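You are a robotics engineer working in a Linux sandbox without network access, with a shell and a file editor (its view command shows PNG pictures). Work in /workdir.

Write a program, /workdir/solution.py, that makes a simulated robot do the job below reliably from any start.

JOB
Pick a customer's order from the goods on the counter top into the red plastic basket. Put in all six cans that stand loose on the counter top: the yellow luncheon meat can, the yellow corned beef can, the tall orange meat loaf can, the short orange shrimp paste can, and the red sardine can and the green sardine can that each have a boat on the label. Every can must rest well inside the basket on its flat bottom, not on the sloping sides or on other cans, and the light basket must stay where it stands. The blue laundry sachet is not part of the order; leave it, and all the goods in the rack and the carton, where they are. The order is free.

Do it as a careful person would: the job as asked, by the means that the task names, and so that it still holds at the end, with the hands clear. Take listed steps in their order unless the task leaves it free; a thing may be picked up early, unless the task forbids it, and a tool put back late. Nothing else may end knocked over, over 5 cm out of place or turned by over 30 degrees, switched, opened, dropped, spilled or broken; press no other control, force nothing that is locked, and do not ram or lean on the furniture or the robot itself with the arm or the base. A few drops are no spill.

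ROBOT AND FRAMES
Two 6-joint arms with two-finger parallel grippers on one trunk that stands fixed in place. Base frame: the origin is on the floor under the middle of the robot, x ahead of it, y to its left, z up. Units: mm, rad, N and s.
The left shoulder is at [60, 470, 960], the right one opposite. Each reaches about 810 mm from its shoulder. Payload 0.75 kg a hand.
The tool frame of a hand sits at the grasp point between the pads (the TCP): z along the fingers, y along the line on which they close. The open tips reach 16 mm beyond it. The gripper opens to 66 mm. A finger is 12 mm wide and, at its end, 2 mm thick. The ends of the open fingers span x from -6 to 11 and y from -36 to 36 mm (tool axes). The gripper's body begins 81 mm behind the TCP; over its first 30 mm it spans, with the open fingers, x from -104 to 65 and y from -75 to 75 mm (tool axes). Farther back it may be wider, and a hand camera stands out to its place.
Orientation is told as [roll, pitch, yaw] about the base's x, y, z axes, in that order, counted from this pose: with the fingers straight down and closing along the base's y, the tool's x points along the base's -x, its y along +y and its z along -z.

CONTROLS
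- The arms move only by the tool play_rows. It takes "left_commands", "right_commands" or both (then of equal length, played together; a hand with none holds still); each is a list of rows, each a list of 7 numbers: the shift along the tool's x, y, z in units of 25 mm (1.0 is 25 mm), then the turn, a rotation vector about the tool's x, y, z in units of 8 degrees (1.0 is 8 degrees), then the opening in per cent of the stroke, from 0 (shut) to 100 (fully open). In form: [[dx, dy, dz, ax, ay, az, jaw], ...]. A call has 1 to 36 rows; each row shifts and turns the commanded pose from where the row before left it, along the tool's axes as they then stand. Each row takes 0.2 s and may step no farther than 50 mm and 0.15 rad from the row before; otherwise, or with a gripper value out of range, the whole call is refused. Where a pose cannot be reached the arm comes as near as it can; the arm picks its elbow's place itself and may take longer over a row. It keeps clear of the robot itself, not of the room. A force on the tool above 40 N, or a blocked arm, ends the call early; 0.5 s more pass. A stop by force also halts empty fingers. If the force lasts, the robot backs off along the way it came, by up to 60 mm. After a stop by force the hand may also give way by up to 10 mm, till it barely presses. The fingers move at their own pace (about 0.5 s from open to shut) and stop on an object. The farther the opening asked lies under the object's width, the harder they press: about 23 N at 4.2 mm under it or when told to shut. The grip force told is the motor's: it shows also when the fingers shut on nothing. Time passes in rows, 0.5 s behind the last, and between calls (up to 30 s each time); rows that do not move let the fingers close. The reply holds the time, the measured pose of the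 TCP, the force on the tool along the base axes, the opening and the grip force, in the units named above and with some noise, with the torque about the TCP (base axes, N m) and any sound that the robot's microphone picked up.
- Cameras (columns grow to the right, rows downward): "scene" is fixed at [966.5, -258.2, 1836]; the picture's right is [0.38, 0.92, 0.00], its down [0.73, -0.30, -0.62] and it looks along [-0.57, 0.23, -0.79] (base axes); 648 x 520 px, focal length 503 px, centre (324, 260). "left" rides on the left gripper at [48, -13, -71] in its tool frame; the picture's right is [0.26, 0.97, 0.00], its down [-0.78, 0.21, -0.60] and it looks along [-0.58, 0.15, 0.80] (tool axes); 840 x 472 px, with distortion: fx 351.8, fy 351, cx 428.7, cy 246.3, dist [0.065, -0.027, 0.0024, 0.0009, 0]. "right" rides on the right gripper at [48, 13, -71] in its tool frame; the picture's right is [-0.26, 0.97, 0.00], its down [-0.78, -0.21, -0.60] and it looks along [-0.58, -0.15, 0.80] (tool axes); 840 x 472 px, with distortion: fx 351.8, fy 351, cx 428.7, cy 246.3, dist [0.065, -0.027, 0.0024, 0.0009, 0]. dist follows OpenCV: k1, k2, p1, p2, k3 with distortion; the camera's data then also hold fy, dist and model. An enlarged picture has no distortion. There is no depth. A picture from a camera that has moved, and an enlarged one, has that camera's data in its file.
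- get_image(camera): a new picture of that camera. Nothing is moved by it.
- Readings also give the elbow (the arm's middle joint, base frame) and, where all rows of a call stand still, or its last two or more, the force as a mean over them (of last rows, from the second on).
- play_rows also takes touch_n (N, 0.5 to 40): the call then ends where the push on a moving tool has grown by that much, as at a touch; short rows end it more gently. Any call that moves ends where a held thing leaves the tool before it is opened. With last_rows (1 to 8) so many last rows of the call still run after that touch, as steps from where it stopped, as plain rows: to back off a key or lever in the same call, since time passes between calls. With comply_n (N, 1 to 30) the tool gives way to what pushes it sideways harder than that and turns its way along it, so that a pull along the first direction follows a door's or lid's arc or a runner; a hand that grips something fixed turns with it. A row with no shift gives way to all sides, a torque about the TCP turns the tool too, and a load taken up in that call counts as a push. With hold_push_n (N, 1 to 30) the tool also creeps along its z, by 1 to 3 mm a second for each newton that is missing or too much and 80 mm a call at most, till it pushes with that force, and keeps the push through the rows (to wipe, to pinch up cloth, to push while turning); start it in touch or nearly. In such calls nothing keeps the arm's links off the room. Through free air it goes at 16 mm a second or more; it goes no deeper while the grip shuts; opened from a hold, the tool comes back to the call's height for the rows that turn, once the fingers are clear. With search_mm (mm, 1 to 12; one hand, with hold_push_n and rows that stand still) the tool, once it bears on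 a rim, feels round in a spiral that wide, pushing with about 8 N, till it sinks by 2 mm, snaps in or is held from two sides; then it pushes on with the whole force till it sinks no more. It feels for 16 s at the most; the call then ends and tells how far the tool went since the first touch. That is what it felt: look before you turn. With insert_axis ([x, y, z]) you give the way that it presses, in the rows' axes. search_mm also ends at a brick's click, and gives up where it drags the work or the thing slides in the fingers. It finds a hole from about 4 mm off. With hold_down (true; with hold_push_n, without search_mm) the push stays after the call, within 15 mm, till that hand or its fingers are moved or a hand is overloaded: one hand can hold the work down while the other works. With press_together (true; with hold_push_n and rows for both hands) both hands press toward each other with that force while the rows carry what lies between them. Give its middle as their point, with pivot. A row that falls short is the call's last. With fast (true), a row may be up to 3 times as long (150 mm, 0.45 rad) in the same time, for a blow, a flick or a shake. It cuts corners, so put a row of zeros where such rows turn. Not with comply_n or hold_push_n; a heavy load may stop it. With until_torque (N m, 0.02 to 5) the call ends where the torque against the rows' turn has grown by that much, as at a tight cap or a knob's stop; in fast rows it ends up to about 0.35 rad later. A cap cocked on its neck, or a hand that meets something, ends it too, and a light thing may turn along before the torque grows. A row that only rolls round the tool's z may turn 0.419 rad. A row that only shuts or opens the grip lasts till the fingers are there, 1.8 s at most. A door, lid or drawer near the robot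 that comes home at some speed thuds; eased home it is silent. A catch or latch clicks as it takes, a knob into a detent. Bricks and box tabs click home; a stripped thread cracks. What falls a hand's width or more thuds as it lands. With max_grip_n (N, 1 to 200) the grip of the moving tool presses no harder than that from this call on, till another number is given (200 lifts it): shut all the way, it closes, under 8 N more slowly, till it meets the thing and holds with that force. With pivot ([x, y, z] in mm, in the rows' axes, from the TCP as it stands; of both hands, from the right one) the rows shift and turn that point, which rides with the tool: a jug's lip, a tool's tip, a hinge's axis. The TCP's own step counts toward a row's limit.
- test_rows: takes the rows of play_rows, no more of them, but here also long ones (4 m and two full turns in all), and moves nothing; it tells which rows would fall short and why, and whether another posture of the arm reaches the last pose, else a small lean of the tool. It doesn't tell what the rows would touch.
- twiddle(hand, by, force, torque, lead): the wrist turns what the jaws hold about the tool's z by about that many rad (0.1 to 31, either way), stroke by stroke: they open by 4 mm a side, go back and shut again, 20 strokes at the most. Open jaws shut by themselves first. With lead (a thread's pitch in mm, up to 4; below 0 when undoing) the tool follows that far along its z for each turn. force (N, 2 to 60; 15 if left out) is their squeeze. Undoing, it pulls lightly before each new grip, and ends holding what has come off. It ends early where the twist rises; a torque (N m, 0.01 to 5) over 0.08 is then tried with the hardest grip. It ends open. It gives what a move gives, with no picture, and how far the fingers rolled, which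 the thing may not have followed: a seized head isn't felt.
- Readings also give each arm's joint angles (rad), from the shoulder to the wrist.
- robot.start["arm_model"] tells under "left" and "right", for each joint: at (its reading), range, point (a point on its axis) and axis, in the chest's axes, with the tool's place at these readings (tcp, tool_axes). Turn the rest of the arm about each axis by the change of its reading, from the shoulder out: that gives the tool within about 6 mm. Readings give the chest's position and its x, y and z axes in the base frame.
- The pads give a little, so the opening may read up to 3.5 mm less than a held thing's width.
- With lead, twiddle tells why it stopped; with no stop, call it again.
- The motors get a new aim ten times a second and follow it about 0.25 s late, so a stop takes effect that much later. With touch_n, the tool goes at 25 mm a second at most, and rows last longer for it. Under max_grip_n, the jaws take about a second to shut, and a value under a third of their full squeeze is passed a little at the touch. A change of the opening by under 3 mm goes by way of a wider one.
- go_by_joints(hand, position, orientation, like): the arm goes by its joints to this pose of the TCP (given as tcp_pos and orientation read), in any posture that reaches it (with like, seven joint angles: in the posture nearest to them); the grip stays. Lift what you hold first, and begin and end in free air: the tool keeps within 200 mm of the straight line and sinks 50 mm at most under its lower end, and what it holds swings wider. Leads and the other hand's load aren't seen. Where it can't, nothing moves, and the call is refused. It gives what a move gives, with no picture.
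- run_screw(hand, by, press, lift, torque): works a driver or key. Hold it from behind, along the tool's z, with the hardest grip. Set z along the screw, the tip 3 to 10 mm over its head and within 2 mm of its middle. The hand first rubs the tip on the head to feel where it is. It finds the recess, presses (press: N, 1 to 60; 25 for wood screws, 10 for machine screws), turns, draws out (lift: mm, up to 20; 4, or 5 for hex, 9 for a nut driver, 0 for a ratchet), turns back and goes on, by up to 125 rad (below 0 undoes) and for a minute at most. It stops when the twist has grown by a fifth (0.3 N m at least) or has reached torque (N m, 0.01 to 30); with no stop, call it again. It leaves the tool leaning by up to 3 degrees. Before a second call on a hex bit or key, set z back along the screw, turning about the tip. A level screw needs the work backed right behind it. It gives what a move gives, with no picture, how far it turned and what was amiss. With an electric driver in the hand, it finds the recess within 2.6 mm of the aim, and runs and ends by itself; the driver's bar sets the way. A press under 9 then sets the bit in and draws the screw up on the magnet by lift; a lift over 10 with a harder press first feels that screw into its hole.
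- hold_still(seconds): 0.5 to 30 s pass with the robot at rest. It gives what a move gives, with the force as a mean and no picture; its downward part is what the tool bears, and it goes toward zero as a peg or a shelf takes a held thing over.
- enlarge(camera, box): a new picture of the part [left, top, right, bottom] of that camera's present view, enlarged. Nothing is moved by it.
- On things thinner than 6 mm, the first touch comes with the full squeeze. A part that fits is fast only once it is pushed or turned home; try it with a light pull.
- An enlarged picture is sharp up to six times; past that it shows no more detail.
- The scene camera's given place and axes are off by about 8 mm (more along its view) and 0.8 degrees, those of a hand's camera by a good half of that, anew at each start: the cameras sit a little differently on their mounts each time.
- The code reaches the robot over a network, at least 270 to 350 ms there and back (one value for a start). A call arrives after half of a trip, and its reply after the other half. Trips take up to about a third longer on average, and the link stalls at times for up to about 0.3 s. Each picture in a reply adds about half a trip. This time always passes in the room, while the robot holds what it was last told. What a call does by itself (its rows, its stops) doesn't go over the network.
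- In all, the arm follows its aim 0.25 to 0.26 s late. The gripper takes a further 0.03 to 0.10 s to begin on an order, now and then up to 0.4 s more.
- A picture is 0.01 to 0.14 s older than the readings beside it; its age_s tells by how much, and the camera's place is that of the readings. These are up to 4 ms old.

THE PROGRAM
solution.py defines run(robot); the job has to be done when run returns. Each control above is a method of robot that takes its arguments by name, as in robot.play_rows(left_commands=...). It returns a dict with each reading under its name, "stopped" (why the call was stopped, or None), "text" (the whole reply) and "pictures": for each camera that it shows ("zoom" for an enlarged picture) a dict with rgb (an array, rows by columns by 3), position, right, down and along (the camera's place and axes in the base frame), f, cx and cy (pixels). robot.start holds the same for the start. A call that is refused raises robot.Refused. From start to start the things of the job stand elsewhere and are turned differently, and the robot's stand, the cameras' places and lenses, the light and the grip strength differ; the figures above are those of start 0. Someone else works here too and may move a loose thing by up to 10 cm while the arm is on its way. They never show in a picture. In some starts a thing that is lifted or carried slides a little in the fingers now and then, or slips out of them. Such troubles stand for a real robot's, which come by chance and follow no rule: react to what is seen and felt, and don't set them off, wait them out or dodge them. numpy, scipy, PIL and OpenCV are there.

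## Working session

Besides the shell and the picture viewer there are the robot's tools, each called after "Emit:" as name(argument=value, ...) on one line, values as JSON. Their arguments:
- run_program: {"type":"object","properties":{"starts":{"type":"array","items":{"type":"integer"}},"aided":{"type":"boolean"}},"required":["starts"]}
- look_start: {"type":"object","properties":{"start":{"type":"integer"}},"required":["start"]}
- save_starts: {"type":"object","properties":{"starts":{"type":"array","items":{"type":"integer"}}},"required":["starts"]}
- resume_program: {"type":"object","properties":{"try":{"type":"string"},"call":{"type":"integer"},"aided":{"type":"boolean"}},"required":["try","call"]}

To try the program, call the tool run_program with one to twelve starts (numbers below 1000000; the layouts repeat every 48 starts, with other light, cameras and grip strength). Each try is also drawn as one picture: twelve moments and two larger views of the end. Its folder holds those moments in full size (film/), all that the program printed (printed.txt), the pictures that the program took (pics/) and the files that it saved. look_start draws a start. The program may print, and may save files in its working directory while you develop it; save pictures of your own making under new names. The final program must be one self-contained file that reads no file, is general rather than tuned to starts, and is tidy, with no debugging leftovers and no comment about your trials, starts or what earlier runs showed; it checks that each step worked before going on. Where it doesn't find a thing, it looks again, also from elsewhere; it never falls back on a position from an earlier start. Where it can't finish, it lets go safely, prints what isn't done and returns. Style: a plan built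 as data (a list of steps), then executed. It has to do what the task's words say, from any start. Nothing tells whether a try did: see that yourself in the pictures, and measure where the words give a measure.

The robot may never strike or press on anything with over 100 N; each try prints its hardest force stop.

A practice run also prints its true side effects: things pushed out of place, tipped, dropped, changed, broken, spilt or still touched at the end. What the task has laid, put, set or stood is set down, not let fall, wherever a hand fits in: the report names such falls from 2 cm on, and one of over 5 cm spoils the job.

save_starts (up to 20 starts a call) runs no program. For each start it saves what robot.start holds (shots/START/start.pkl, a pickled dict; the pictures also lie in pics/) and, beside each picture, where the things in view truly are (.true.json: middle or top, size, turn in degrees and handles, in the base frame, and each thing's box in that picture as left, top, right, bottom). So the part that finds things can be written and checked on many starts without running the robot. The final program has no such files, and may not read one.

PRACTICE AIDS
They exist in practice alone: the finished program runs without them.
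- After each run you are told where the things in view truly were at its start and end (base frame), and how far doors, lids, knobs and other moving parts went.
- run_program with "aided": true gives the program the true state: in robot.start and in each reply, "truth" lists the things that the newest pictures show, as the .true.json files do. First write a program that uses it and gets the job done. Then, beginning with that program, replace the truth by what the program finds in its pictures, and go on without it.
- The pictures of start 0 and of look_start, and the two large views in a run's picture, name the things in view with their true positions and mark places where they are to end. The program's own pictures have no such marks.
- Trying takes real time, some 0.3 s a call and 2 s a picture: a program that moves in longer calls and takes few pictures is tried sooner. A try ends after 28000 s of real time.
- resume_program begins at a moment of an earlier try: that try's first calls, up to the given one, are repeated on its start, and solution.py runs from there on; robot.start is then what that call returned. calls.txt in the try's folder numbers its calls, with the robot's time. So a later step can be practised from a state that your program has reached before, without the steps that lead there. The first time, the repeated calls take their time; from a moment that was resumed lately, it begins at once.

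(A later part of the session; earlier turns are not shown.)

```bash
cd /workdir && cat src/p0_head.py src/p1_geom.py
```

```text
"""Picks the six loose cans from the counter top into the red basket.

The counter is surveyed in pictures, a list of moves is planned from a model of
the arms and hands, and the moves are carried out one by one under the eye of
the hand cameras. The counter is surveyed again after every move; where it is
not as the plan expects, the rest is planned anew from what is seen.
"""
from collections import Counter
from contextlib import suppress
from copy import copy
from dataclasses import dataclass, replace
from functools import lru_cache, partial
from itertools import combinations, product

import cv2
import numpy as np
from scipy.spatial.transform import Rotation

# Sizes, in mm.
COUNTER_Z = 920.0
CAN_R = 27.0
TALL, SHORT = 87.5, 54.0
FLOOR_Z = COUNTER_Z + 3.0           # the basket's flat bottom
FLOOR_AXES = (123.0, 91.0)
RIM_AXES = (134.3, 99.5)
RIM_R = 3.5
RIM_Z = COUNTER_Z + 86.0
HANDLE_AXES = (133.0, 95.0)         # the handle lies folded on one half of the rim
HANDLE_Z = RIM_Z + 8.0
CARTON_HALF = (95.0, 125.0)
CARTON_Z = COUNTER_Z + 103.0
SIDE_FLAP, FRONT_FLAP = 95.0, 36.0  # how far they stand out

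SHOULDER = {"left": np.array([60.0, 470.0, 960.0]), "right": np.array([60.0, -470.0, 960.0])}
HANDS = tuple(SHOULDER)
ARM = 605.8                         # shoulder to wrist, stretched
REACH = 594.0                       # as far as it is stretched here
HAND = 200.0                        # wrist to TCP
STROKE = 66.0
GRIP_DEPTH = 14.0                   # of the TCP under the lid
UP = np.array([0.0, 0.0, 1.0])

ORDER = ("yellow", "yellow", "orange", "short", "red", "green")


@dataclass(eq=False)
class Can:
    """A can on the counter or in the basket; if it lies, `lying` is the heading from foot to lid."""
    kind: str
    xy: np.ndarray
    in_basket: bool = False
    lying: float = None

    @property
    def upright(self):
        return self.lying is None

    @property
    def height(self):
        return SHORT if self.kind == "short" else TALL

    @property
    def ground(self):
        return FLOOR_Z if self.in_basket else COUNTER_Z

    @property
    def top(self):
        return self.ground + (self.height if self.upright else 2 * CAN_R)

    @property
    def middle(self):
        return at_height(self.xy, (self.ground + self.top) / 2)

    @property
    def axis(self):
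        return UP if self.upright else at_height(heading(self.lying), 0)

    @property
    def lid(self):
        return self.middle + self.axis * self.height / 2

    @property
    def foot(self):
        return self.middle - self.axis * self.height / 2


@dataclass
class Scene:
    """What stands on the counter. The basket is (x, y, yaw); `bounds` outlines known counter."""
    basket: np.ndarray
    cans: list
    carton: np.ndarray = None
    sachet: np.ndarray = None
    bounds: np.ndarray = None

    @property
    def packed(self):
        return [can for can in self.cans if can.in_basket and can.upright]

    @property
    def missing(self):
        return list((Counter(ORDER) - Counter(can.kind for can in self.cans)).elements())

    def nearest(self, can):
        return min(self.cans, key=lambda other: length(other.xy - can.xy))

    def without(self, can):
        gone = self.nearest(can)
        return replace(self, cans=[other for other in self.cans if other is not gone])

    def adding(self, can):
        return replace(self, cans=self.cans + [can])


@dataclass
class Move:
    """One step of the plan: a hand takes a can and sets it down as `goal`.

    `pick` and `place` are the hand's yaw, tilt and roll. The hand comes from above, or,
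    if `slanting`, along its fingers. A can that is `drawn` stays on the counter all the way.
    """
    hand: str
    can: Can
    pick: np.ndarray
    goal: Can
    place: np.ndarray
    depth: float = GRIP_DEPTH
    slanting: bool = False
    drawn: bool = False


# ---------------------------------------------------------------- geometry

def heading(yaw):
    return np.stack([np.cos(yaw), np.sin(yaw)], -1)


def turned(xy, yaw):
    x, y, c, s = xy[..., 0], xy[..., 1], np.cos(yaw), np.sin(yaw)
    return np.stack([c * x - s * y, s * x + c * y], -1)


def at_height(xy, z):
    xy = np.asarray(xy, float)
    return np.concatenate([xy, np.broadcast_to(z, xy.shape[:-1])[..., None]], -1)


def length(v):
    return np.linalg.norm(v, axis=-1)


def unit(v):
    return v / np.maximum(length(v), 1e-9)[..., None]


def dot(a, b):
    return (a * b).sum(-1)


def wrap(angle):
    return (angle + np.pi) % (2 * np.pi) - np.pi


def rotation(vector):
    return Rotation.from_rotvec(vector).as_matrix()


def turning(a, b):
    """The least rotation that takes one direction to another."""
    return rotation(unit(np.cross(a, b)) * np.arccos(np.clip(dot(a, b), -1, 1))[..., None])


def grid(*ranges):
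    """All combinations of some ranges, one to a row."""
    return np.stack(np.meshgrid(*ranges, indexing="ij"), -1).reshape(-1, len(ranges)).astype(float)


def oval(pose, axes, count):
    """Points round an oval at (x, y) or (x, y, yaw)."""
    ring = heading(np.linspace(0, 2 * np.pi, count, endpoint=False)) * axes
    return pose[..., None, :2] + turned(ring, pose[..., 2:3].sum(-1, keepdims=True))


def depth_inside(pose, axes, xy):
    """How far points lie inside an oval (negative outside)."""
    local = turned(xy - pose[:2], -pose[2]) / axes
    return np.sign(1 - length(local)) * length(xy[..., None, :] - oval(pose, axes, 180)).min(-1)


def tool_axes(yaw, tilt, roll=0.0):
    """The fingers lean by `tilt` from straight down toward `yaw`; without roll they close level."""
    angles = np.stack(np.broadcast_arrays(roll, -tilt, yaw), -1)
    matrices = Rotation.from_euler("xyz", angles.reshape(-1, 3)).as_matrix()
    return matrices.reshape(angles.shape + (3,)) * (-1, 1, -1)


def tool_angles(axes):
    return Rotation.from_matrix(axes * (-1, 1, -1)).as_euler("xyz")[..., ::-1] * (1, -1, 1)


def bearing(hand, xy):
    offset = xy[..., :2] - SHOULDER[hand][:2]
    return np.arctan2(offset[..., 1], offset[..., 0])


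def posture(hand, tcp, axes):
    """The elbow's and the wrist's place from the shoulder, and the level axis that the arm bends about."""
    wrist = tcp - HAND * axes[..., 2] - SHOULDER[hand]
    side = unit(np.cross(UP, wrist))
    sag = np.sqrt(np.maximum(ARM ** 2 - dot(wrist, wrist), 0))[..., None]
    return (wrist + sag * np.cross(unit(wrist), side)) / 2, wrist, side


def stretch(hand, tcp, axes):
    """Shoulder-to-wrist distance of a pose; beyond reach where a wrist joint would be cramped."""
    elbow, wrist, side = posture(hand, tcp, axes)
    forearm = unit(wrist - elbow)
    bend, hinge = dot(forearm, axes[..., 2]), unit(np.cross(forearm, axes[..., 2]))
    good = ((length(wrist[..., :2]) > 110) & (bend < 0.96) & (bend > -0.53)
            & (dot(hinge, side) > -0.2) & (dot(hinge, axes[..., 1]) > -0.85))
    return np.where(good, length(wrist), 2 * ARM)


@lru_cache(None)
def hand_points(opening, spacing):
    """Points on the skin of a hand, in its tool frame."""
    boxes = [((-55, -75, -110), (25, 75, -81)),         # body
             ((40, -27, -90), (65, 27, -66)),           # camera, of either hand
             ((-104, -25, -140), (-55, 25, -88)),       # block on the far side
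             ((-35, -35, -235), (35, 35, -110))]        # wrist
    for z, side in product(np.arange(16, -81, -spacing), (-1, 1)):
        grown = min((16 - z) / 66, 1)
        boxes.append(((-6 - 18 * grown, side * opening / 2, z),
                      (11 + 16 * grown, side * (opening / 2 + 2.5 + 22 * grown), z)))
    skins = []
    for low, high in boxes:
        points = grid(*(np.linspace(a, b, int(np.ceil(abs(b - a) / spacing)) + 1) for a, b in zip(low, high)))
        skins.append(points[((points == low) | (points == high)).any(1)])
    return np.vstack(skins)


GAP_CELL, GAP_HALF = 2.0, 120


@lru_cache(None)
def underside(tilt, opening):
    """Height of a hand's underside over the TCP, as a map seen from above."""
    points = hand_points(opening, 1.4) @ tool_axes(0, tilt).T
    cell = np.clip(np.rint(points[:, :2] / GAP_CELL).astype(int) + GAP_HALF, 0, 2 * GAP_HALF)
    heights = np.full((2 * GAP_HALF + 1,) * 2, 1e3)
    np.minimum.at(heights, tuple(cell.T), points[:, 2])
    return heights


@lru_cache(None)
def gap_table(tilt, opening, radius, rise):
    """Gap between a hand and a post whose top is `rise` over the TCP, by the post's place.

    Parts far from the TCP count as larger, since the hand's lean is not known well.
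    """
    heights = underside(tilt, opening)
    table = np.full(heights.shape, 60.0, np.float32)
    for above in range(-24, 41, 2):
        solid = (heights <= rise + above).astype(np.uint8)
        if solid.any():
            outside, inside = (cv2.distanceTransform(m, cv2.DIST_L2, 5) for m in (1 - solid, solid))
            aside = (outside - np.maximum(inside - 1, 0)) * GAP_CELL - radius
            table = np.minimum(table, corner_gap(aside, above))
    far = length(np.moveaxis(np.indices(table.shape), 0, -1) - GAP_HALF) * GAP_CELL
    return table - (0.05 * np.maximum(far - radius - 40, 0)).astype(np.float32)


def corner_gap(a, b):
    """Distance from a solid's corner, given the distances from its two faces."""
    return np.hypot(np.maximum(a, 0), np.maximum(b, 0)) + np.minimum(np.maximum(a, b), 0)


def hand_gap(xy, z, yaw, tilt, opening, posts, radius, top):
    """Smallest gap between a hand that comes down to (xy, z) and a set of like posts."""
    table = gap_table(float(tilt), opening, radius, round(top - z))
    local = turned((posts - xy[..., None, :]).astype(np.float32), np.float32(-yaw))
    cell = np.clip(np.rint(local / GAP_CELL).astype(int) + GAP_HALF, 0, 2 * GAP_HALF)
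    return table[cell[..., 0], cell[..., 1]].min(-1)


def carton_posts(carton):
    """The outline of the carton with its open flaps, seen from above."""
    x, y = CARTON_HALF
    half = np.array([(x, y + SIDE_FLAP), (-x, y + SIDE_FLAP), (-x, y), (-x - FRONT_FLAP, y)])
    corners = np.vstack([half, half[::-1] * (1, -1)])
    return carton + np.vstack([np.linspace(a, b, int(length(b - a) / 8) + 2) for a, b in zip(corners, corners[1:])])


def carton_gap(carton, points):
    """Distance of points from the carton: its box with the hanging front flap, and its level side flaps."""
    (x, y), (dx, dy, z) = CARTON_HALF, np.moveaxis(points - at_height(carton, CARTON_Z), -1, 0)
    box = corner_gap(corner_gap(abs(dx + FRONT_FLAP / 2) - x - FRONT_FLAP / 2, abs(dy) - y), z)
    flaps = corner_gap(corner_gap(abs(dx) - x, abs(dy) - y - SIDE_FLAP), abs(z + 6) - 6)
    return np.minimum(box, flaps)


def clearance(scene, points):
    """Distance of points from the basket, the carton and the cans."""
    z = points[..., 2]
    axes = np.add(FLOOR_AXES, np.clip((z[..., None] - FLOOR_Z) / (RIM_Z - FLOOR_Z), 0, 1) * np.subtract(RIM_AXES, FLOOR_AXES))
    local = turned(points[..., :2] - scene.basket[:2], -scene.basket[2]) / axes
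    wall = (length(local) - 1) / np.maximum(length(unit(local) / axes), 1e-3)
    gap = corner_gap(abs(wall) - RIM_R, z - HANDLE_Z)
    if scene.carton is not None:
        gap = np.minimum(gap, carton_gap(scene.carton, points))
    for can in scene.cans:
        along = dot(points - can.middle, can.axis)
        across = length(points - can.middle - along[..., None] * can.axis)
        gap = np.minimum(gap, corner_gap(across - CAN_R, abs(along) - can.height / 2))
    return gap
```

```bash
cd /workdir && cat src/p2a_plan.py src/p2b_awkward.py
```

```text
# ---------------------------------------------------------------- planning

TILTS = np.radians([10, 20, 28, 35, 41, 47, 53])
YAWS = np.radians(np.arange(-120, 121, 10))
RELEASE = 60.0              # opening for letting go in the basket
HOVER_Z = CARTON_Z + 14     # of a carried can's foot
SLOT_CELL = 3.0
RELAY_COST = 0.25
TOO_RISKY = 1.5             # the cost of a grip that would overlap something by a few mm
HOPELESS = 100.0


def risk(gap):
    return np.exp(np.minimum(-gap / 4.0, 8)).astype(np.float32)


def reach_cost(hand, xy, z, height):
    """Cost (..., tilt, yaw) of gripping at z and of holding the can high over that place."""
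    xy, tilt, yaw = xy[..., None, None, :], TILTS[:, None], YAWS[None, :]
    low = stretch(hand, at_height(xy, z), tool_axes(yaw, tilt))
    arm, lean = height - GRIP_DEPTH, np.radians(10)
    high = stretch(hand, at_height(xy - heading(yaw) * arm * np.sin(lean), HOVER_Z + arm), tool_axes(yaw, tilt + lean))
    askew = abs(wrap(yaw - bearing(hand, xy)))
    return (0.3 * risk((REACH - low) * 0.5) + 0.15 * risk((REACH - high) * 0.5)
            + 0.01 * askew ** 2 + (askew > 1.7) + 0.05 * (tilt - 0.5) ** 2).astype(np.float32)


def gap_cost(xy, z, opening, posts, radius, top):
    """Cost (..., tilt, yaw) of a hand's nearness to posts."""
    gaps = [[hand_gap(xy, z, yaw, tilt, opening, posts, radius, top) for yaw in YAWS] for tilt in TILTS]
    return 0.5 * risk(np.moveaxis(np.array(gaps), (0, 1), (-2, -1)))


def counter_cost(scene, xy, height):
    """Cost (..., hand, tilt, yaw) of an open hand at a can on the counter, other cans apart."""
    z = COUNTER_Z + height - GRIP_DEPTH
    cost = gap_cost(xy, z, STROKE, oval(scene.basket, RIM_AXES, 72), RIM_R, HANDLE_Z)
    if scene.carton is not None:
        cost = cost + gap_cost(xy, z, STROKE, carton_posts(scene.carton), 2.0, CARTON_Z)
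    return np.stack([cost + reach_cost(hand, xy, z, height) for hand in HANDS], -3)


def neighbour_cost(xy, height, other):
    z = COUNTER_Z + height - GRIP_DEPTH
    return gap_cost(xy, z, STROKE, np.array([other.lid, other.foot])[:, :2], CAN_R, other.top)[..., None, :, :]


@lru_cache(None)
def packing_cost(height, other_height):
    """Cost (dx, dy, tilt, yaw) of standing a can beside another one in the basket."""
    offset = grid(np.arange(-50, 51), np.arange(-50, 51)).reshape(101, 101, 2) * SLOT_CELL
    cost = gap_cost(offset, height - GRIP_DEPTH, RELEASE, np.zeros((1, 2)), CAN_R, other_height)
    return cost + risk(length(offset) - 2 * CAN_R)[..., None, None]


def basket_cost(basket):
    """The grid of places in a basket, and the cost (place, hand, tilt, yaw) for either height."""
    cells = grid(np.arange(-32, 33), np.arange(-32, 33)).astype(int)
    wall = depth_inside(basket, FLOOR_AXES, basket[:2] + cells * SLOT_CELL) - CAN_R
    inside = wall > 5
    index = np.where(inside, np.cumsum(inside) - 1, -1).reshape(65, 65)
    xy, costs = basket[:2] + cells[inside] * SLOT_CELL, {}
    for height in (TALL, SHORT):
        z = FLOOR_Z + height - GRIP_DEPTH
        cost = gap_cost(xy, z, RELEASE, oval(basket, RIM_AXES, 72), RIM_R, HANDLE_Z - 3)
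        cost += 1.5 * risk(wall[inside])[:, None, None]
        costs[height] = np.stack([cost + reach_cost(hand, xy, z, height) for hand in HANDS], 1)
    return cells[inside], index, costs


class Planner:
    """Finds the order, hands, grips and places that keep the widest gaps all round."""

    def __init__(self, scene, cans, rng):
        self.scene, self.rng, self.cans = scene, rng, cans
        self.staying = [can for can in scene.cans if can not in cans and not can.in_basket]
        self.cells, self.index, costs = basket_cost(scene.basket)
        self.short = np.array([can.height == SHORT for can in self.cans], int)
        self.pair = np.array([[packing_cost(a, b) for b in (TALL, SHORT)] for a in (TALL, SHORT)])
        self.slot = np.array([costs[TALL], costs[SHORT]])
        for can in scene.packed:
            cell = np.rint((can.xy - scene.basket[:2]) / SLOT_CELL).astype(int)
            dx, dy = np.clip(self.cells - cell + 50, 0, 100).T
            self.slot += self.pair[:, int(can.height == SHORT), dx, dy][:, :, None]
        # pick[can, cans still there as bits] is the cost (hand, tilt, yaw) of taking that can.
        count = len(self.cans)
        self.pick = np.zeros((count, 2 ** count, 2, len(TILTS), len(YAWS)), np.float32)
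        for i, can in enumerate(self.cans):
            self.pick[i] = counter_cost(scene, can.xy, can.height)
            for other in self.staying:
                self.pick[i] += neighbour_cost(can.xy, can.height, other)
            for j, other in enumerate(self.cans):
                if j != i:
                    self.pick[i, np.arange(2 ** count) >> j & 1 == 1] += neighbour_cost(can.xy, can.height, other)
        self.direct = self.pick.min(-1)
        self.fetch = np.minimum(self.direct, RELAY_COST + self.direct.min((-2, -1), keepdims=True))

    def steps(self, order, slots):
        """For a batch of plans, yields each step's can, the cans left and the placing cost."""
        left = np.full(len(order), 2 ** len(self.cans) - 1)
        for k in range(len(self.cans)):
            can, beside = order[:, k], 0
            for j in range(k):
                dx, dy = np.clip(self.cells[slots[:, k]] - self.cells[slots[:, j]] + 50, 0, 100).T
                beside = beside + self.pair[self.short[can], self.short[order[:, j]], dx, dy][:, None]
            yield can, left, self.slot[self.short[can], slots[:, k]] + beside
            left = left - 2 ** can

    def cost(self, order, slots):
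        return sum((self.fetch[can, left] + place.min(-1)).min((1, 2))
                   for can, left, place in self.steps(order, slots))

    def vary(self, order, slots, spread):
        rng, rows, count = self.rng, np.arange(len(order)), len(self.cans)
        order, slots = order.copy(), slots.copy()
        a, b = rng.integers(count, size=(2, len(order)))
        for genes in (order, slots):
            swap = rows[rng.random(len(rows)) < 0.2]
            genes[swap, a[swap]], genes[swap, b[swap]] = genes[swap, b[swap]], genes[swap, a[swap]]
        jump = rng.normal(size=(*slots.shape, 2)) * (rng.random((*slots.shape, 1)) < 0.4)
        cell = np.rint(self.cells[slots] + jump * spread * rng.random((len(rows), 1, 1))).astype(int)
        moved = self.index[tuple(np.moveaxis(np.clip(cell + 32, 0, 64), -1, 0))]
        return order, np.where(moved < 0, slots, moved)

    def search(self, tribes=300):
        """Anneals many plans side by side; the worse half gives way to the better now and then."""
        rng, count = self.rng, len(self.cans)
        order = np.argsort(rng.random((tribes, count)), 1)
        slots = rng.integers(len(self.cells), size=(tribes, count))
        cost, rounds = self.cost(order, slots), 120 * count
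        for turn in range(rounds):
            heat = 1 - turn / rounds
            new_order, new_slots = self.vary(order, slots, 1.5 + 14 * heat ** 2)
            new_cost = self.cost(new_order, new_slots)
            take = new_cost < cost * np.exp(0.1 * heat * rng.exponential(size=tribes))
            order[take], slots[take], cost[take] = new_order[take], new_slots[take], new_cost[take]
            if turn % (rounds // 8) == rounds // 8 - 1:
                best = np.argsort(cost)[np.arange(tribes) % (tribes // 2)]
                order, slots, cost = order[best], slots[best], cost[best]
        best = cost.argmin()
        return order[best:best + 1], slots[best:best + 1]

    def relay(self, can, pick, place, scene):
        """A move onto a free spot of the counter, and the cost of taking the can from there."""
        spots, spot_cost = free_spots(scene)
        cost = counter_cost(scene, spots, can.height)
        for other in scene.cans:
            cost = cost + neighbour_cost(spots, can.height, other)
        first, second = ((cost.min(-1) + end.min(-1)).reshape(len(spots), -1) for end in (pick, place))
        spot = (first.min(1) + second.min(1) + spot_cost).argmin()
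        return best_move(can, pick, replace(can, xy=spots[spot]), cost[spot])[0], cost[spot]

    def plan(self):
        order, slots = self.search()
        moves, scene = [], self.scene
        for slot, (i, left, place) in zip(slots[0], self.steps(order, slots)):
            can, pick, place = self.cans[i[0]], self.pick[i[0], left[0]], place[0]
            goal = Can(can.kind, scene.basket[:2] + self.cells[slot] * SLOT_CELL, in_basket=True)
            move, cost = best_move(can, pick, goal, place)
            steps, scene = [move], scene.without(can)
            if (self.fetch[i[0], left[0]] + place.min(-1)).min() < cost:
                first, pick = self.relay(can, pick, place, scene)
                second, relayed_cost = best_move(first.goal, pick, goal, place)
                if relayed_cost + RELAY_COST / 2 < cost:
                    steps = [first, second]
            moves, scene = moves + steps, scene.adding(goal)
        return moves


def best_move(can, pick, goal, place):
    """The move that costs least, given the costs (hand, tilt, yaw) at both of its ends, and that cost."""
    total = pick.min(-1) + place.min(-1)
    hand, tilt = divmod(total.argmin(), len(TILTS))
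    first, last = (np.array([YAWS[end[hand, tilt].argmin()], TILTS[tilt], 0]) for end in (pick, place))
    return Move(HANDS[hand], can, first, goal, last), total.min()


def free_spots(scene):
    """Bare places on the counter, and a cost that is least far from other things and from its bounds."""
    spots = grid(np.arange(200, 760, 12), np.arange(-560, 700, 12))
    inside = np.array([cv2.pointPolygonTest(scene.bounds, tuple(spot), True) for spot in spots]) - CAN_R
    gap = np.minimum(clearance(scene, at_height(spots, RIM_Z)), clearance(scene, at_height(spots, COUNTER_Z + CAN_R)))
    if scene.sachet is not None:
        gap = np.minimum(gap, length(spots - scene.sachet) - 50)
    free = (inside > 0) & (gap > CAN_R + 20) & (depth_inside(scene.basket, RIM_AXES, spots) < 0)
    return spots[free], 0.05 * (np.exp(-inside / 30) + np.exp((CAN_R - gap) / 40))[free]


def slanting_cost(scene, tcp, axes, ground):
    """Cost (pose, hand) of an open hand that comes along its fingers to each of some poses."""
    tcp, fingers = np.broadcast_arrays(tcp, axes[..., 2])
    yaw, _, roll = tool_angles(axes).T
    costs = []
    for hand in HANDS:
        span = np.max([stretch(hand, tcp + way, axes) for way in (0, -90 * fingers, 50 * UP - 90 * fingers)], 0)
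        askew = abs(wrap(yaw - bearing(hand, tcp)))
        costs.append(risk((REACH - span) * 0.5) + 0.01 * askew ** 2 + 0.2 * roll ** 2 + HOPELESS * (askew > 2.4))
    costs = np.stack(costs, -1)
    points = hand_points(STROKE, 9.0)
    doubt = 0.04 * np.maximum(length(points) - 40, 0)
    for i in np.flatnonzero(costs.min(-1) < TOO_RISKY):
        skin = tcp[i] + points @ axes[i].T
        gap = (skin[:, 2] - ground - doubt).min()
        if gap > 0:
            way = skin - np.array([0, 25, 55, 90])[:, None, None] * fingers[i]
            near = way[..., 2] < CARTON_Z + 30
            gap = (clearance(scene, way[near]) - np.broadcast_to(doubt, near.shape)[near]).min(initial=gap + 4)
        costs[i] += 0.5 * risk(gap) + HOPELESS * (gap < -4)
    return costs


def grips(scene, can, tilts, depths):
    """Ways to grip a can across, best first: (cost, hand, tilt to its axis, depth, tool angles)."""
    options = grid(np.radians(np.arange(-180, 180, 10)), tilts, depths)
    axes = turning(UP, can.axis) @ tool_axes(options[:, 0], options[:, 1])
    usable = (axes[:, 2, 2] < -0.25) & (abs(axes[:, 2, 1]) < 0.55)
    options, axes = options[usable], axes[usable]
    costs = slanting_cost(scene, can.lid - options[:, 2:] * can.axis, axes, can.ground)
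    order = np.unravel_index(np.argsort(costs, None)[:(costs < TOO_RISKY).sum()], costs.shape)
    return [(costs[i, hand], HANDS[hand], *options[i, 1:], tool_angles(axes[i])) for i, hand in zip(*order)]


def open_spots(scene, count):
    """A few of the freest spots, spread over the counter."""
    spots, cost = free_spots(scene)
    for _ in range(count):
        if len(spots):
            best = spots[cost.argmin()]
            yield best
            apart = length(spots - best) > 60
            spots, cost = spots[apart], cost[apart]


def stand_up(scene, can):
    """A move that stands a lying can on a free spot, or else lays it where that can be done next."""
    scene = scene.without(can)
    spots, yaws = np.array(list(open_spots(scene, 14))).reshape(-1, 2), np.radians(np.arange(-150, 151, 20))
    depths = (18, 30, 44) if can.height == TALL else (20, 27)

    @lru_cache(None)
    def placing(tilt, depth, upright):
        """For either hand, the least cost of setting the can down, with its goal and tool angles."""
        spot, yaw = grid(np.arange(len(spots)), yaws).T
        xy = spots[spot.astype(int)]
        goal = Can(can.kind, xy, lying=None if upright else yaw + np.pi * (tilt < 0))
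        axes = tool_axes(yaw, tilt if upright else tilt - np.sign(tilt) * np.pi / 2)
        costs = slanting_cost(scene, goal.lid - depth * goal.axis, axes, COUNTER_Z) + 0.003 * spot[:, None]
        if not upright:
            costs += np.stack([risk(450 - length(xy - SHOULDER[hand][:2])) for hand in HANDS], -1)
        return {hand: (cost.min(), Can(can.kind, xy[i], lying=None if upright else goal.lying[i]), tool_angles(axes[i]))
                for hand, cost, i in zip(HANDS, costs.T, costs.argmin(0))}

    for upright, tilts in ((True, np.arange(35, 81, 9)), (False, np.arange(45, 136, 15))) if len(spots) else ():
        best, move = TOO_RISKY / 2 if upright else TOO_RISKY, None
        for cost, hand, tilt, depth, pick in grips(scene, can, np.radians(np.r_[tilts, -tilts]), depths):
            if cost < best:
                more, goal, place = placing(tilt, depth, upright)[hand]
                if cost + more < best:
                    best, move = cost + more, Move(hand, can, pick, goal, place, depth, slanting=True)
        if move:
            return move
    return None


def draw_out(scene, can):
    """A move that grips a can low down and draws it out from under the carton's flap."""
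    scene = scene.without(can)
    for _, hand, _, depth, pick in grips(scene, can, np.radians(np.arange(40, 76, 5)), (30, 38, 46, 54)):
        way = can.xy - np.arange(0, 121, 8)[:, None] * heading(pick[0])
        gaps = clearance(scene, at_height(way, COUNTER_Z + 40)) - CAN_R
        free = carton_gap(scene.carton, at_height(way, CARTON_Z)) > CAN_R + 22
        for end in np.flatnonzero(free)[:1]:
            goal = replace(can, xy=way[end])
            cost = slanting_cost(scene, goal.lid - depth * UP, tool_axes(*pick)[None], COUNTER_Z)[0, HANDS.index(hand)]
            if cost < TOO_RISKY and gaps[:end + 1].min() > min(gaps[0], 5) - 1:
                return Move(hand, can, pick, goal, pick, depth, slanting=True, drawn=True)
    return None


def make_plan(scene, rng):
    """The list of moves that packs the order, as far as it can be foreseen."""
    awkward, ready = [], []
    for can in scene.cans:
        if not can.upright:
            awkward.append(partial(stand_up, scene, can))
        elif scene.carton is not None and carton_gap(scene.carton, at_height(can.xy, CARTON_Z)) < CAN_R + 4:
            awkward.append(partial(draw_out, scene, can))
        elif not can.in_basket:
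            ready.append(can)
    for solve in awkward:
        move = solve()
        if move:
            return [move] + make_plan(scene.without(move.can).adding(move.goal), rng)[:6 * move.goal.upright]
    return Planner(scene, ready, rng).plan() if ready else []
```

```bash
cd /workdir && cat src/p3a_view.py src/p3b_find.py src/p3c_eyes.py
```

```text
# ---------------------------------------------------------------- pictures

BLURS = np.array([0.6, 1.2, 2.4, 4.8, 9.6])

COUNTER_RGB = (0.62, 0.55, 0.46)
COUNTER_SAMPLES = grid(np.arange(400, 700, 15), np.arange(-450, 600, 15), [COUNTER_Z])

# Least and greatest hue in degrees, least and greatest saturation, least brightness.
COLOURS = {"yellow": (33, 60, 0.56, 2, 0.25), "orange": (14, 28, 0.48, 2, 0.2), "red": (-15, 12, 0.48, 2, 0.1),
           "green": (85, 185, 0.16, 2, 0.04), "card": (24, 34, 0.42, 0.6, 0.15), "blue": (195, 235, 0.5, 2, 0.1)}


def step(x):
    return np.clip(x + 0.5, 0, 1)


class View:
    """A picture with its camera, and maps of its edges and colours."""

    def __init__(self, picture):
        self.position = np.array(picture["position"], float)
        self.axes = Rotation.from_matrix([picture[k] for k in ("right", "down", "along")]).as_matrix()
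        f, cx, cy = (picture[k] for k in ("f", "cx", "cy"))
        self.lens = np.array([[f, 0, cx], [0, picture.get("fy", f), cy], [0, 0, 1]])
        rgb = np.asarray(picture["rgb"], np.float32) / 255
        if "dist" in picture:
            maps = cv2.initUndistortRectifyMap(self.lens, np.array(picture["dist"], float), None, self.lens,
                                               rgb.shape[1::-1], cv2.CV_32FC1)
            rgb = cv2.remap(rgb, *maps, cv2.INTER_LINEAR, borderMode=cv2.BORDER_REPLICATE)
        self.maps = {("rgb", 0): cv2.GaussianBlur(rgb, (0, 0), 0.7)}
        self.rgb = self.balanced()
        lab = cv2.cvtColor(self.rgb, cv2.COLOR_RGB2Lab) * np.float32([1, 1.5, 1.5])
        doubled = ((cv2.Sobel(lab, -1, 1, 0) + 1j * cv2.Sobel(lab, -1, 0, 1)) ** 2).sum(-1)
        strength = np.sqrt(abs(doubled)) + 1e-6
        doubled /= strength * (cv2.GaussianBlur(strength, (0, 0), 3) * 2 + 14)
        self.maps["edge", 0] = np.dstack([doubled.real, doubled.imag]).astype(np.float32)
        hue, saturation, value = cv2.split(cv2.cvtColor(self.rgb, cv2.COLOR_RGB2HSV))
        hue = (hue + 60) % 360 - 60
        for name, (first, last, low, high, bright) in COLOURS.items():
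            self.maps[name, 0] = (step(np.minimum(hue - first, last - hue) / 3) * step(value / bright - 1)
                                  * step(np.minimum(saturation - low, high - saturation) / 0.1))
        self.maps["dark", 0] = step((0.3 - value) / 0.3)

    def balanced(self):
        """The picture with the camera's colour cast taken out, judged by the bare counter."""
        rgb = self.sample("rgb", self.pixels(COUNTER_SAMPLES), 0)
        bare = rgb[(rgb.min(1) > 0.55 * rgb.max(1)) & (rgb.max(1) > 0.35) & (rgb[:, 0] > rgb[:, 2])]
        gain = COUNTER_RGB / np.median(bare, 0) if len(bare) > 40 else 1
        return self.maps["rgb", 0] * np.float32(gain)

    def nudged(self, change, pivot):
        """The view from cameras that are shifted (mm) and turned about a pivot (degrees)."""
        view, turn = copy(self), rotation(np.radians(change[..., 3:]))
        view.position = pivot + change[..., :3] + turn @ (self.position - pivot)
        view.axes = self.axes @ np.swapaxes(turn, -1, -2)
        return view

    def scale(self, point):
        """Pixels to the millimetre at a point."""
        return self.lens[0, 0] / length(point - self.position)

    def pixels(self, points):
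        """Picture places as complex numbers, column + row j."""
        seen = (points - self.position[..., None, :]) @ np.swapaxes(self.lens @ self.axes, -1, -2)
        return (seen[..., 0] + 1j * seen[..., 1]) / np.maximum(seen[..., 2], 1e-3)

    def sample(self, name, pixels, blur):
        if (name, blur) not in self.maps:
            self.maps[name, blur] = cv2.GaussianBlur(self.maps[name, 0], (0, 0), blur)
        flat = pixels.reshape(-1, pixels.shape[-1]).astype(np.complex64)
        values = np.concatenate([cv2.remap(self.maps[name, blur], part.real, part.imag, cv2.INTER_LINEAR)
                                 for part in np.array_split(flat, len(flat) // 30000 + 1)])
        return values.reshape(pixels.shape + values.shape[2:])

    def colour(self, name, points, blur):
        """The share of the points that show a colour."""
        return self.sample(name, self.pixels(points), blur).mean(-1)

    def edge(self, curve, blur):
        """How well a curve follows an edge: about 1 on a clear one, about 0 on bare or busy ground."""
        pixels = self.pixels(curve)
        edges = self.sample("edge", (pixels[..., 1:] + pixels[..., :-1]) / 2, blur)
        along = np.exp(2j * np.angle(np.diff(pixels)))
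        return -(edges[..., 0] * along.real + edges[..., 1] * along.imag).mean(-1) * np.hypot(1, blur / 1.2)


def blur_for(doubt):
    return BLURS[abs(np.log(BLURS / (0.3 * doubt))).argmin()]


def fit(score, guess, spread, pixels_per_mm, rng, rounds=14, count=400):
    """Climbs to the best score from about a guess; returns the figures found and their score.

    The pictures are blurred at first to match the doubt in the first figures, which are places.
    """
    mean, spread = np.array(guess, float), np.array(spread, float)
    cover, best, best_score = np.diag(spread ** 2), mean, -np.inf
    for _ in range(rounds):
        blur = blur_for(pixels_per_mm * np.sqrt(np.diag(cover)[:2].mean()))
        tries = np.vstack([best, rng.multivariate_normal(mean, cover, count)])
        order = np.argsort(0.01 * (((tries - guess) / spread) ** 2).sum(-1) - score(tries, blur))
        elite, best = tries[order[:count // 12]], tries[order[0]]
        mean, cover = elite.mean(0), 0.2 * cover + 0.8 * np.cov(elite.T)
    return best, float(score(best[None], BLURS[0])[0])


def best_fit(repeats, *problem, **options):
    return max((fit(*problem, **options) for _ in range(repeats)), key=lambda found: found[1])


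def line(a, b, count):
    share = np.linspace(0, 1, count)[:, None]
    return np.asarray(a)[..., None, :] * (1 - share) + np.asarray(b)[..., None, :] * share


class CanShape:
    """Curves on cans with these lid centres and axes, as a camera sees them."""

    def __init__(self, view, lid, axis):
        toward = view.position - lid
        toward = toward - (toward * axis).sum(-1, keepdims=True) * axis
        self.lid, self.axis, self.front = lid, np.broadcast_to(axis, lid.shape), toward / length(toward)[..., None]
        self.side = np.cross(self.axis, self.front)
        self.half = np.arccos(np.minimum(CAN_R / length(toward), 0.95))[..., None]

    def points(self, angle, depth, radius=CAN_R - 0.4):
        angle, depth = np.broadcast_arrays(angle, depth)
        return (self.lid[..., None, :] - depth[..., None] * self.axis[..., None, :]
                + radius * (np.cos(angle)[..., None] * self.front[..., None, :]
                            + np.sin(angle)[..., None] * self.side[..., None, :]))

    def near_arc(self, depth):
        return self.points(self.half * np.linspace(-1, 1, 13), depth)

    def far_arc(self):
        return self.points(np.pi + (np.pi - self.half) * np.linspace(-1, 1, 19), 0.5)

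    def flank(self, sign, height, radius=CAN_R - 0.8):
        return self.points(sign * self.half, np.linspace(4, height - 4, 11), radius)

    def label(self, height):
        across, down = grid(np.linspace(-0.85, 0.85, 7), np.linspace(0.15, 0.9, 5)).T
        return self.points(self.half * across, height * down)

    def face(self, radius):
        return self.points(np.linspace(0, 2 * np.pi, 12, endpoint=False), 2.0, radius)


def peaks(score, guesses, spread, pixels_per_mm, rng, count):
    """Climbs from the best few of many guesses, taking only one from each neighbourhood."""
    blur = blur_for(2 * spread[0] * pixels_per_mm)
    values = np.concatenate([score(part, blur) for part in np.array_split(guesses, len(guesses) // 4000 + 1)])
    found = []
    while len(found) < count and values.max() > -np.inf:
        guess = guesses[values.argmax()]
        found.append(fit(score, guess, spread, pixels_per_mm, rng, rounds=8, count=150))
        values[length(guesses[:, :2] - guess[:2]) < 6 * spread[0]] = -np.inf
    return sorted(found, key=lambda peak: -peak[1])


def can_edges(view, shape, height, blur):
    return (1.3 * view.edge(shape.far_arc(), blur) + view.edge(shape.near_arc(3.5), blur)
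            + 0.7 * view.edge(shape.near_arc(height - 0.5), blur)
            + sum(view.edge(shape.flank(sign, height), blur) for sign in (-1, 1))) / 5


def finger_score(view, shift, blur):
    """How well the open fingers' outline fits a view in the tool frame, if the camera sits off by a shift."""
    total = 0
    for side in (-1, 1):
        far, near, outer = np.array([[-1.7, 33, 16], [7.8, 33, 16], [7.8, 36, 16]]) * (1, side, 1)
        for curve, inward in ((line(far, near, 7), (0, 0, -2)),
                              (line(far, far + (-10.4, 2.8 * side, -30), 15), (2, 0, 0)),
                              (line(outer, outer + (6.6, 11.3 * side, -30), 15), (-1.4, -1.4 * side, 0))):
            curve = curve - shift[:, None]
            total += (view.edge(curve, blur) + view.colour("dark", curve + inward, blur)
                      - view.colour("dark", curve - inward, blur)) / 6
    return total
# ---------------------------------------------------------------- finding things

SURE = 0.5              # the least score of a can that counts as seen


def counter_grid(spacing, *more):
    return grid(np.arange(230, 760, spacing), np.arange(-580, 780, spacing), *more)


def basket_score(view, pose, blur):
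    """How well a basket's outline parts red from the rest. A fourth figure in the pose raises it."""
    rise = pose[..., 3:].sum(-1, keepdims=True)
    rings = [at_height(oval(pose[..., :3], axes, 90), z + rise) for axes, z in
             ((RIM_AXES, RIM_Z - RIM_R), (HANDLE_AXES, HANDLE_Z - RIM_R), (np.add(FLOOR_AXES, 1), COUNTER_Z + 2))]
    rim, handle, foot = (view.pixels(ring) for ring in rings)
    outward = 1j * np.exp(1j * np.angle(np.roll(rim, -1, -1) - np.roll(rim, 1, -1)))
    depth = ((rings[0] - view.position[..., None, :]) * view.axes[..., None, 2, :]).sum(-1)
    raised = np.maximum(((handle - rim) / outward).real * (np.arange(90) >= 45), 0)
    outline = rim + outward * np.maximum(raised + RIM_R * view.lens[0, 0] / depth, ((foot - rim) / outward).real)
    inside, outside = (view.sample("red", outline + side * (1 + blur) * outward, blur) for side in (-1, 1))
    return (inside - outside).mean(-1)


def find_basket(view, height_doubt, rng):
    """The basket's pose and its seeming height over the counter, or None."""
    guesses = counter_grid(12, np.arange(0, np.pi, np.pi / 10), [0])
    guesses = guesses[view.colour("red", at_height(oval(guesses[:, :3], RIM_AXES, 12), RIM_Z), BLURS[2]) > 0.4]
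    if not len(guesses):
        return None
    score, scale = partial(basket_score, view), view.scale(np.r_[guesses[0, :2], RIM_Z])
    rough, _ = peaks(score, guesses, (10, 10, 0.2, height_doubt), scale, rng, 2)[0]
    pose, value = max((fit(score, rough + (0, 0, turn, 0), (6, 6, 0.1, height_doubt), scale, rng, rounds=20)
                       for turn in (0, np.pi) * 2), key=lambda found: found[1])
    return pose if value > 0.4 else None


def carton_score(view, xy, blur):
    """How well a carton's flaps fit the brown in a view."""
    (x, y), total = CARTON_HALF, 0
    flaps = [[(-x, s * y, 100), (x, s * y, 100), (x, s * (y + FLAP), 92), (-x, s * (y + FLAP), 92)] for s in (-1, 1)]
    flaps.append([(-x, -y, 100), (-x, y, 100), (-x - 36, y, 14), (-x - 36, -y, 14)])
    for corners, weight in zip(np.array(flaps, float), (1.5, 0.5, 0.5)):
        origin = at_height(xy, COUNTER_Z)[:, None]
        for k in range(4):
            side = origin + line(corners[k - 1], corners[k], 15)
            inward = corners[(k + 1) % 4] - corners[k]
            inward *= 5 / length(inward)
            total += weight / 4 * (view.edge(side, blur) + view.colour("card", side + inward, blur)
                                   - view.colour("card", side - inward, blur))
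            total += weight / 8 * view.colour("card", side + 5 * inward, blur)
    return total


def find_carton(views, rng):
    def score(xy, blur):
        return sum(carton_score(view, xy, blur) for view in views)

    guesses = grid(np.arange(600, 900, 8), np.arange(150, 700, 8))
    xy, value = peaks(score, guesses, (6, 6), views[0].scale(np.array([700, 300, CARTON_Z])), rng, 3)[0]
    return np.r_[xy, 0] if value > 0.9 else None


def find_sachet(view):
    spots = grid(np.arange(450, 800, 5), np.arange(-350, 500, 5))
    blue = view.colour("blue", at_height(oval(at_height(spots, 0), 18, 8), COUNTER_Z + 5), BLURS[2])
    return spots[blue > 0.8 * blue.max()].mean(0) if blue.max() > 0.4 else None


def label_score(view, can):
    """A bonus where a can's side has the colour of its kind and its lid has not, else a penalty."""
    shape, colour = CanShape(view, can.lid, can.axis), "orange" if can.kind == "short" else can.kind
    side, lid = (view.colour(colour, points, BLURS[0]) for points in (shape.label(can.height), shape.face(17)))
    return 0.5 * np.minimum(side, 0.15) + 0.4 * np.minimum(side, 0.45) - 0.4 * lid - 0.1


def can_score(view, can, blur):
    return can_edges(view, CanShape(view, can.lid, can.axis), can.height, blur)


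def standing_cans(view, spots, packed, rng):
    """Cans that may stand at some spots, each with its score."""
    for kinds in (("yellow", "orange", "red", "green"), ("short",)):
        def score(xy, blur, kind=kinds[0]):
            return can_score(view, Can(kind, xy, packed), blur)

        for xy, value in peaks(score, spots, (3, 3), view.scale(np.array([450, 50, RIM_Z])), rng, 14):
            for can in (Can(kind, xy, packed) for kind in kinds):
                yield can, value + label_score(view, can)


def clash(view, a, b):
    """Whether two sightings cannot both be true."""
    return (length(a.xy - b.xy) < 2 * CAN_R - 10
            or abs(np.diff(view.pixels(np.array([a.lid, b.lid]))))[0] < 15 * view.scale(a.lid))


def choose(view, sightings, kinds):
    """The best set of sightings that do not clash, with at most one can for each of the kinds."""
    options = [sorted((s for s in sightings if s[0].kind == kind and s[1] > SURE), key=lambda s: -s[1])[:5]
               for kind in kinds]
    cans = [can for group in options for can, _ in group]
    clashes = {(a, b) for a, b in product(cans, cans) if clash(view, a, b)}
    sets = ([s for s in picks if s] for picks in product(*(group + [None] for group in options)))
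    sound = (picks for picks in sets if not any((a[0], b[0]) in clashes for a, b in combinations(picks, 2)))
    return max(sound, key=lambda picks: sum(value - 0.4 for _, value in picks))




class Eyes:
    """Finds things in the pictures of the scene camera and the hand cameras."""

    def __init__(self, robot, arms, rng):
        self.robot, self.rng = robot, rng
        self.drift = {hand: np.zeros(2) for hand in HANDS}      # from surveyed places to an arm's readings
        self.mounts = {}
        for hand, arm in arms.items():
            view = View(robot.start["pictures"][hand])
            tcp, turn = (robot.start[f"{hand}_{name}"] for name in ("tcp_pos", "orientation"))
            axes = Rotation.from_euler("xyz", turn).as_matrix() @ tool_axes(0, 0)
            view.position, view.axes = (view.position - tcp) @ axes, view.axes @ axes
            shift, _ = best_fit(3, partial(finger_score, view), np.zeros(3), (6, 6, 6), 3.5, rng)
            self.mounts[hand] = view.position + shift, view.axes

    def hand_view(self, arm):
        view = View(self.robot.get_image(camera=arm.hand)["pictures"][arm.hand])
        position, axes = self.mounts[arm.hand]
        view.position, view.axes = arm.tcp + arm.axes @ position, axes @ arm.axes.T
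        return view



    def scene_view(self):
        """The scene camera's picture at twice the size, put together from its enlarged quarters."""
        high, wide = np.array(self.robot.start["pictures"]["scene"]["rgb"].shape[:2]) // 2
        boxes = [np.array([left, top, left + wide, top + high]) for top in (0, high) for left in (0, wide)]
        parts = [self.robot.enlarge(camera="scene", box=box.tolist())["pictures"]["zoom"] for box in boxes]
        rows = [np.hstack([part["rgb"] for part in pair]) for pair in (parts[:2], parts[2:])]
        return View({**parts[0], "rgb": np.vstack(rows)})
```

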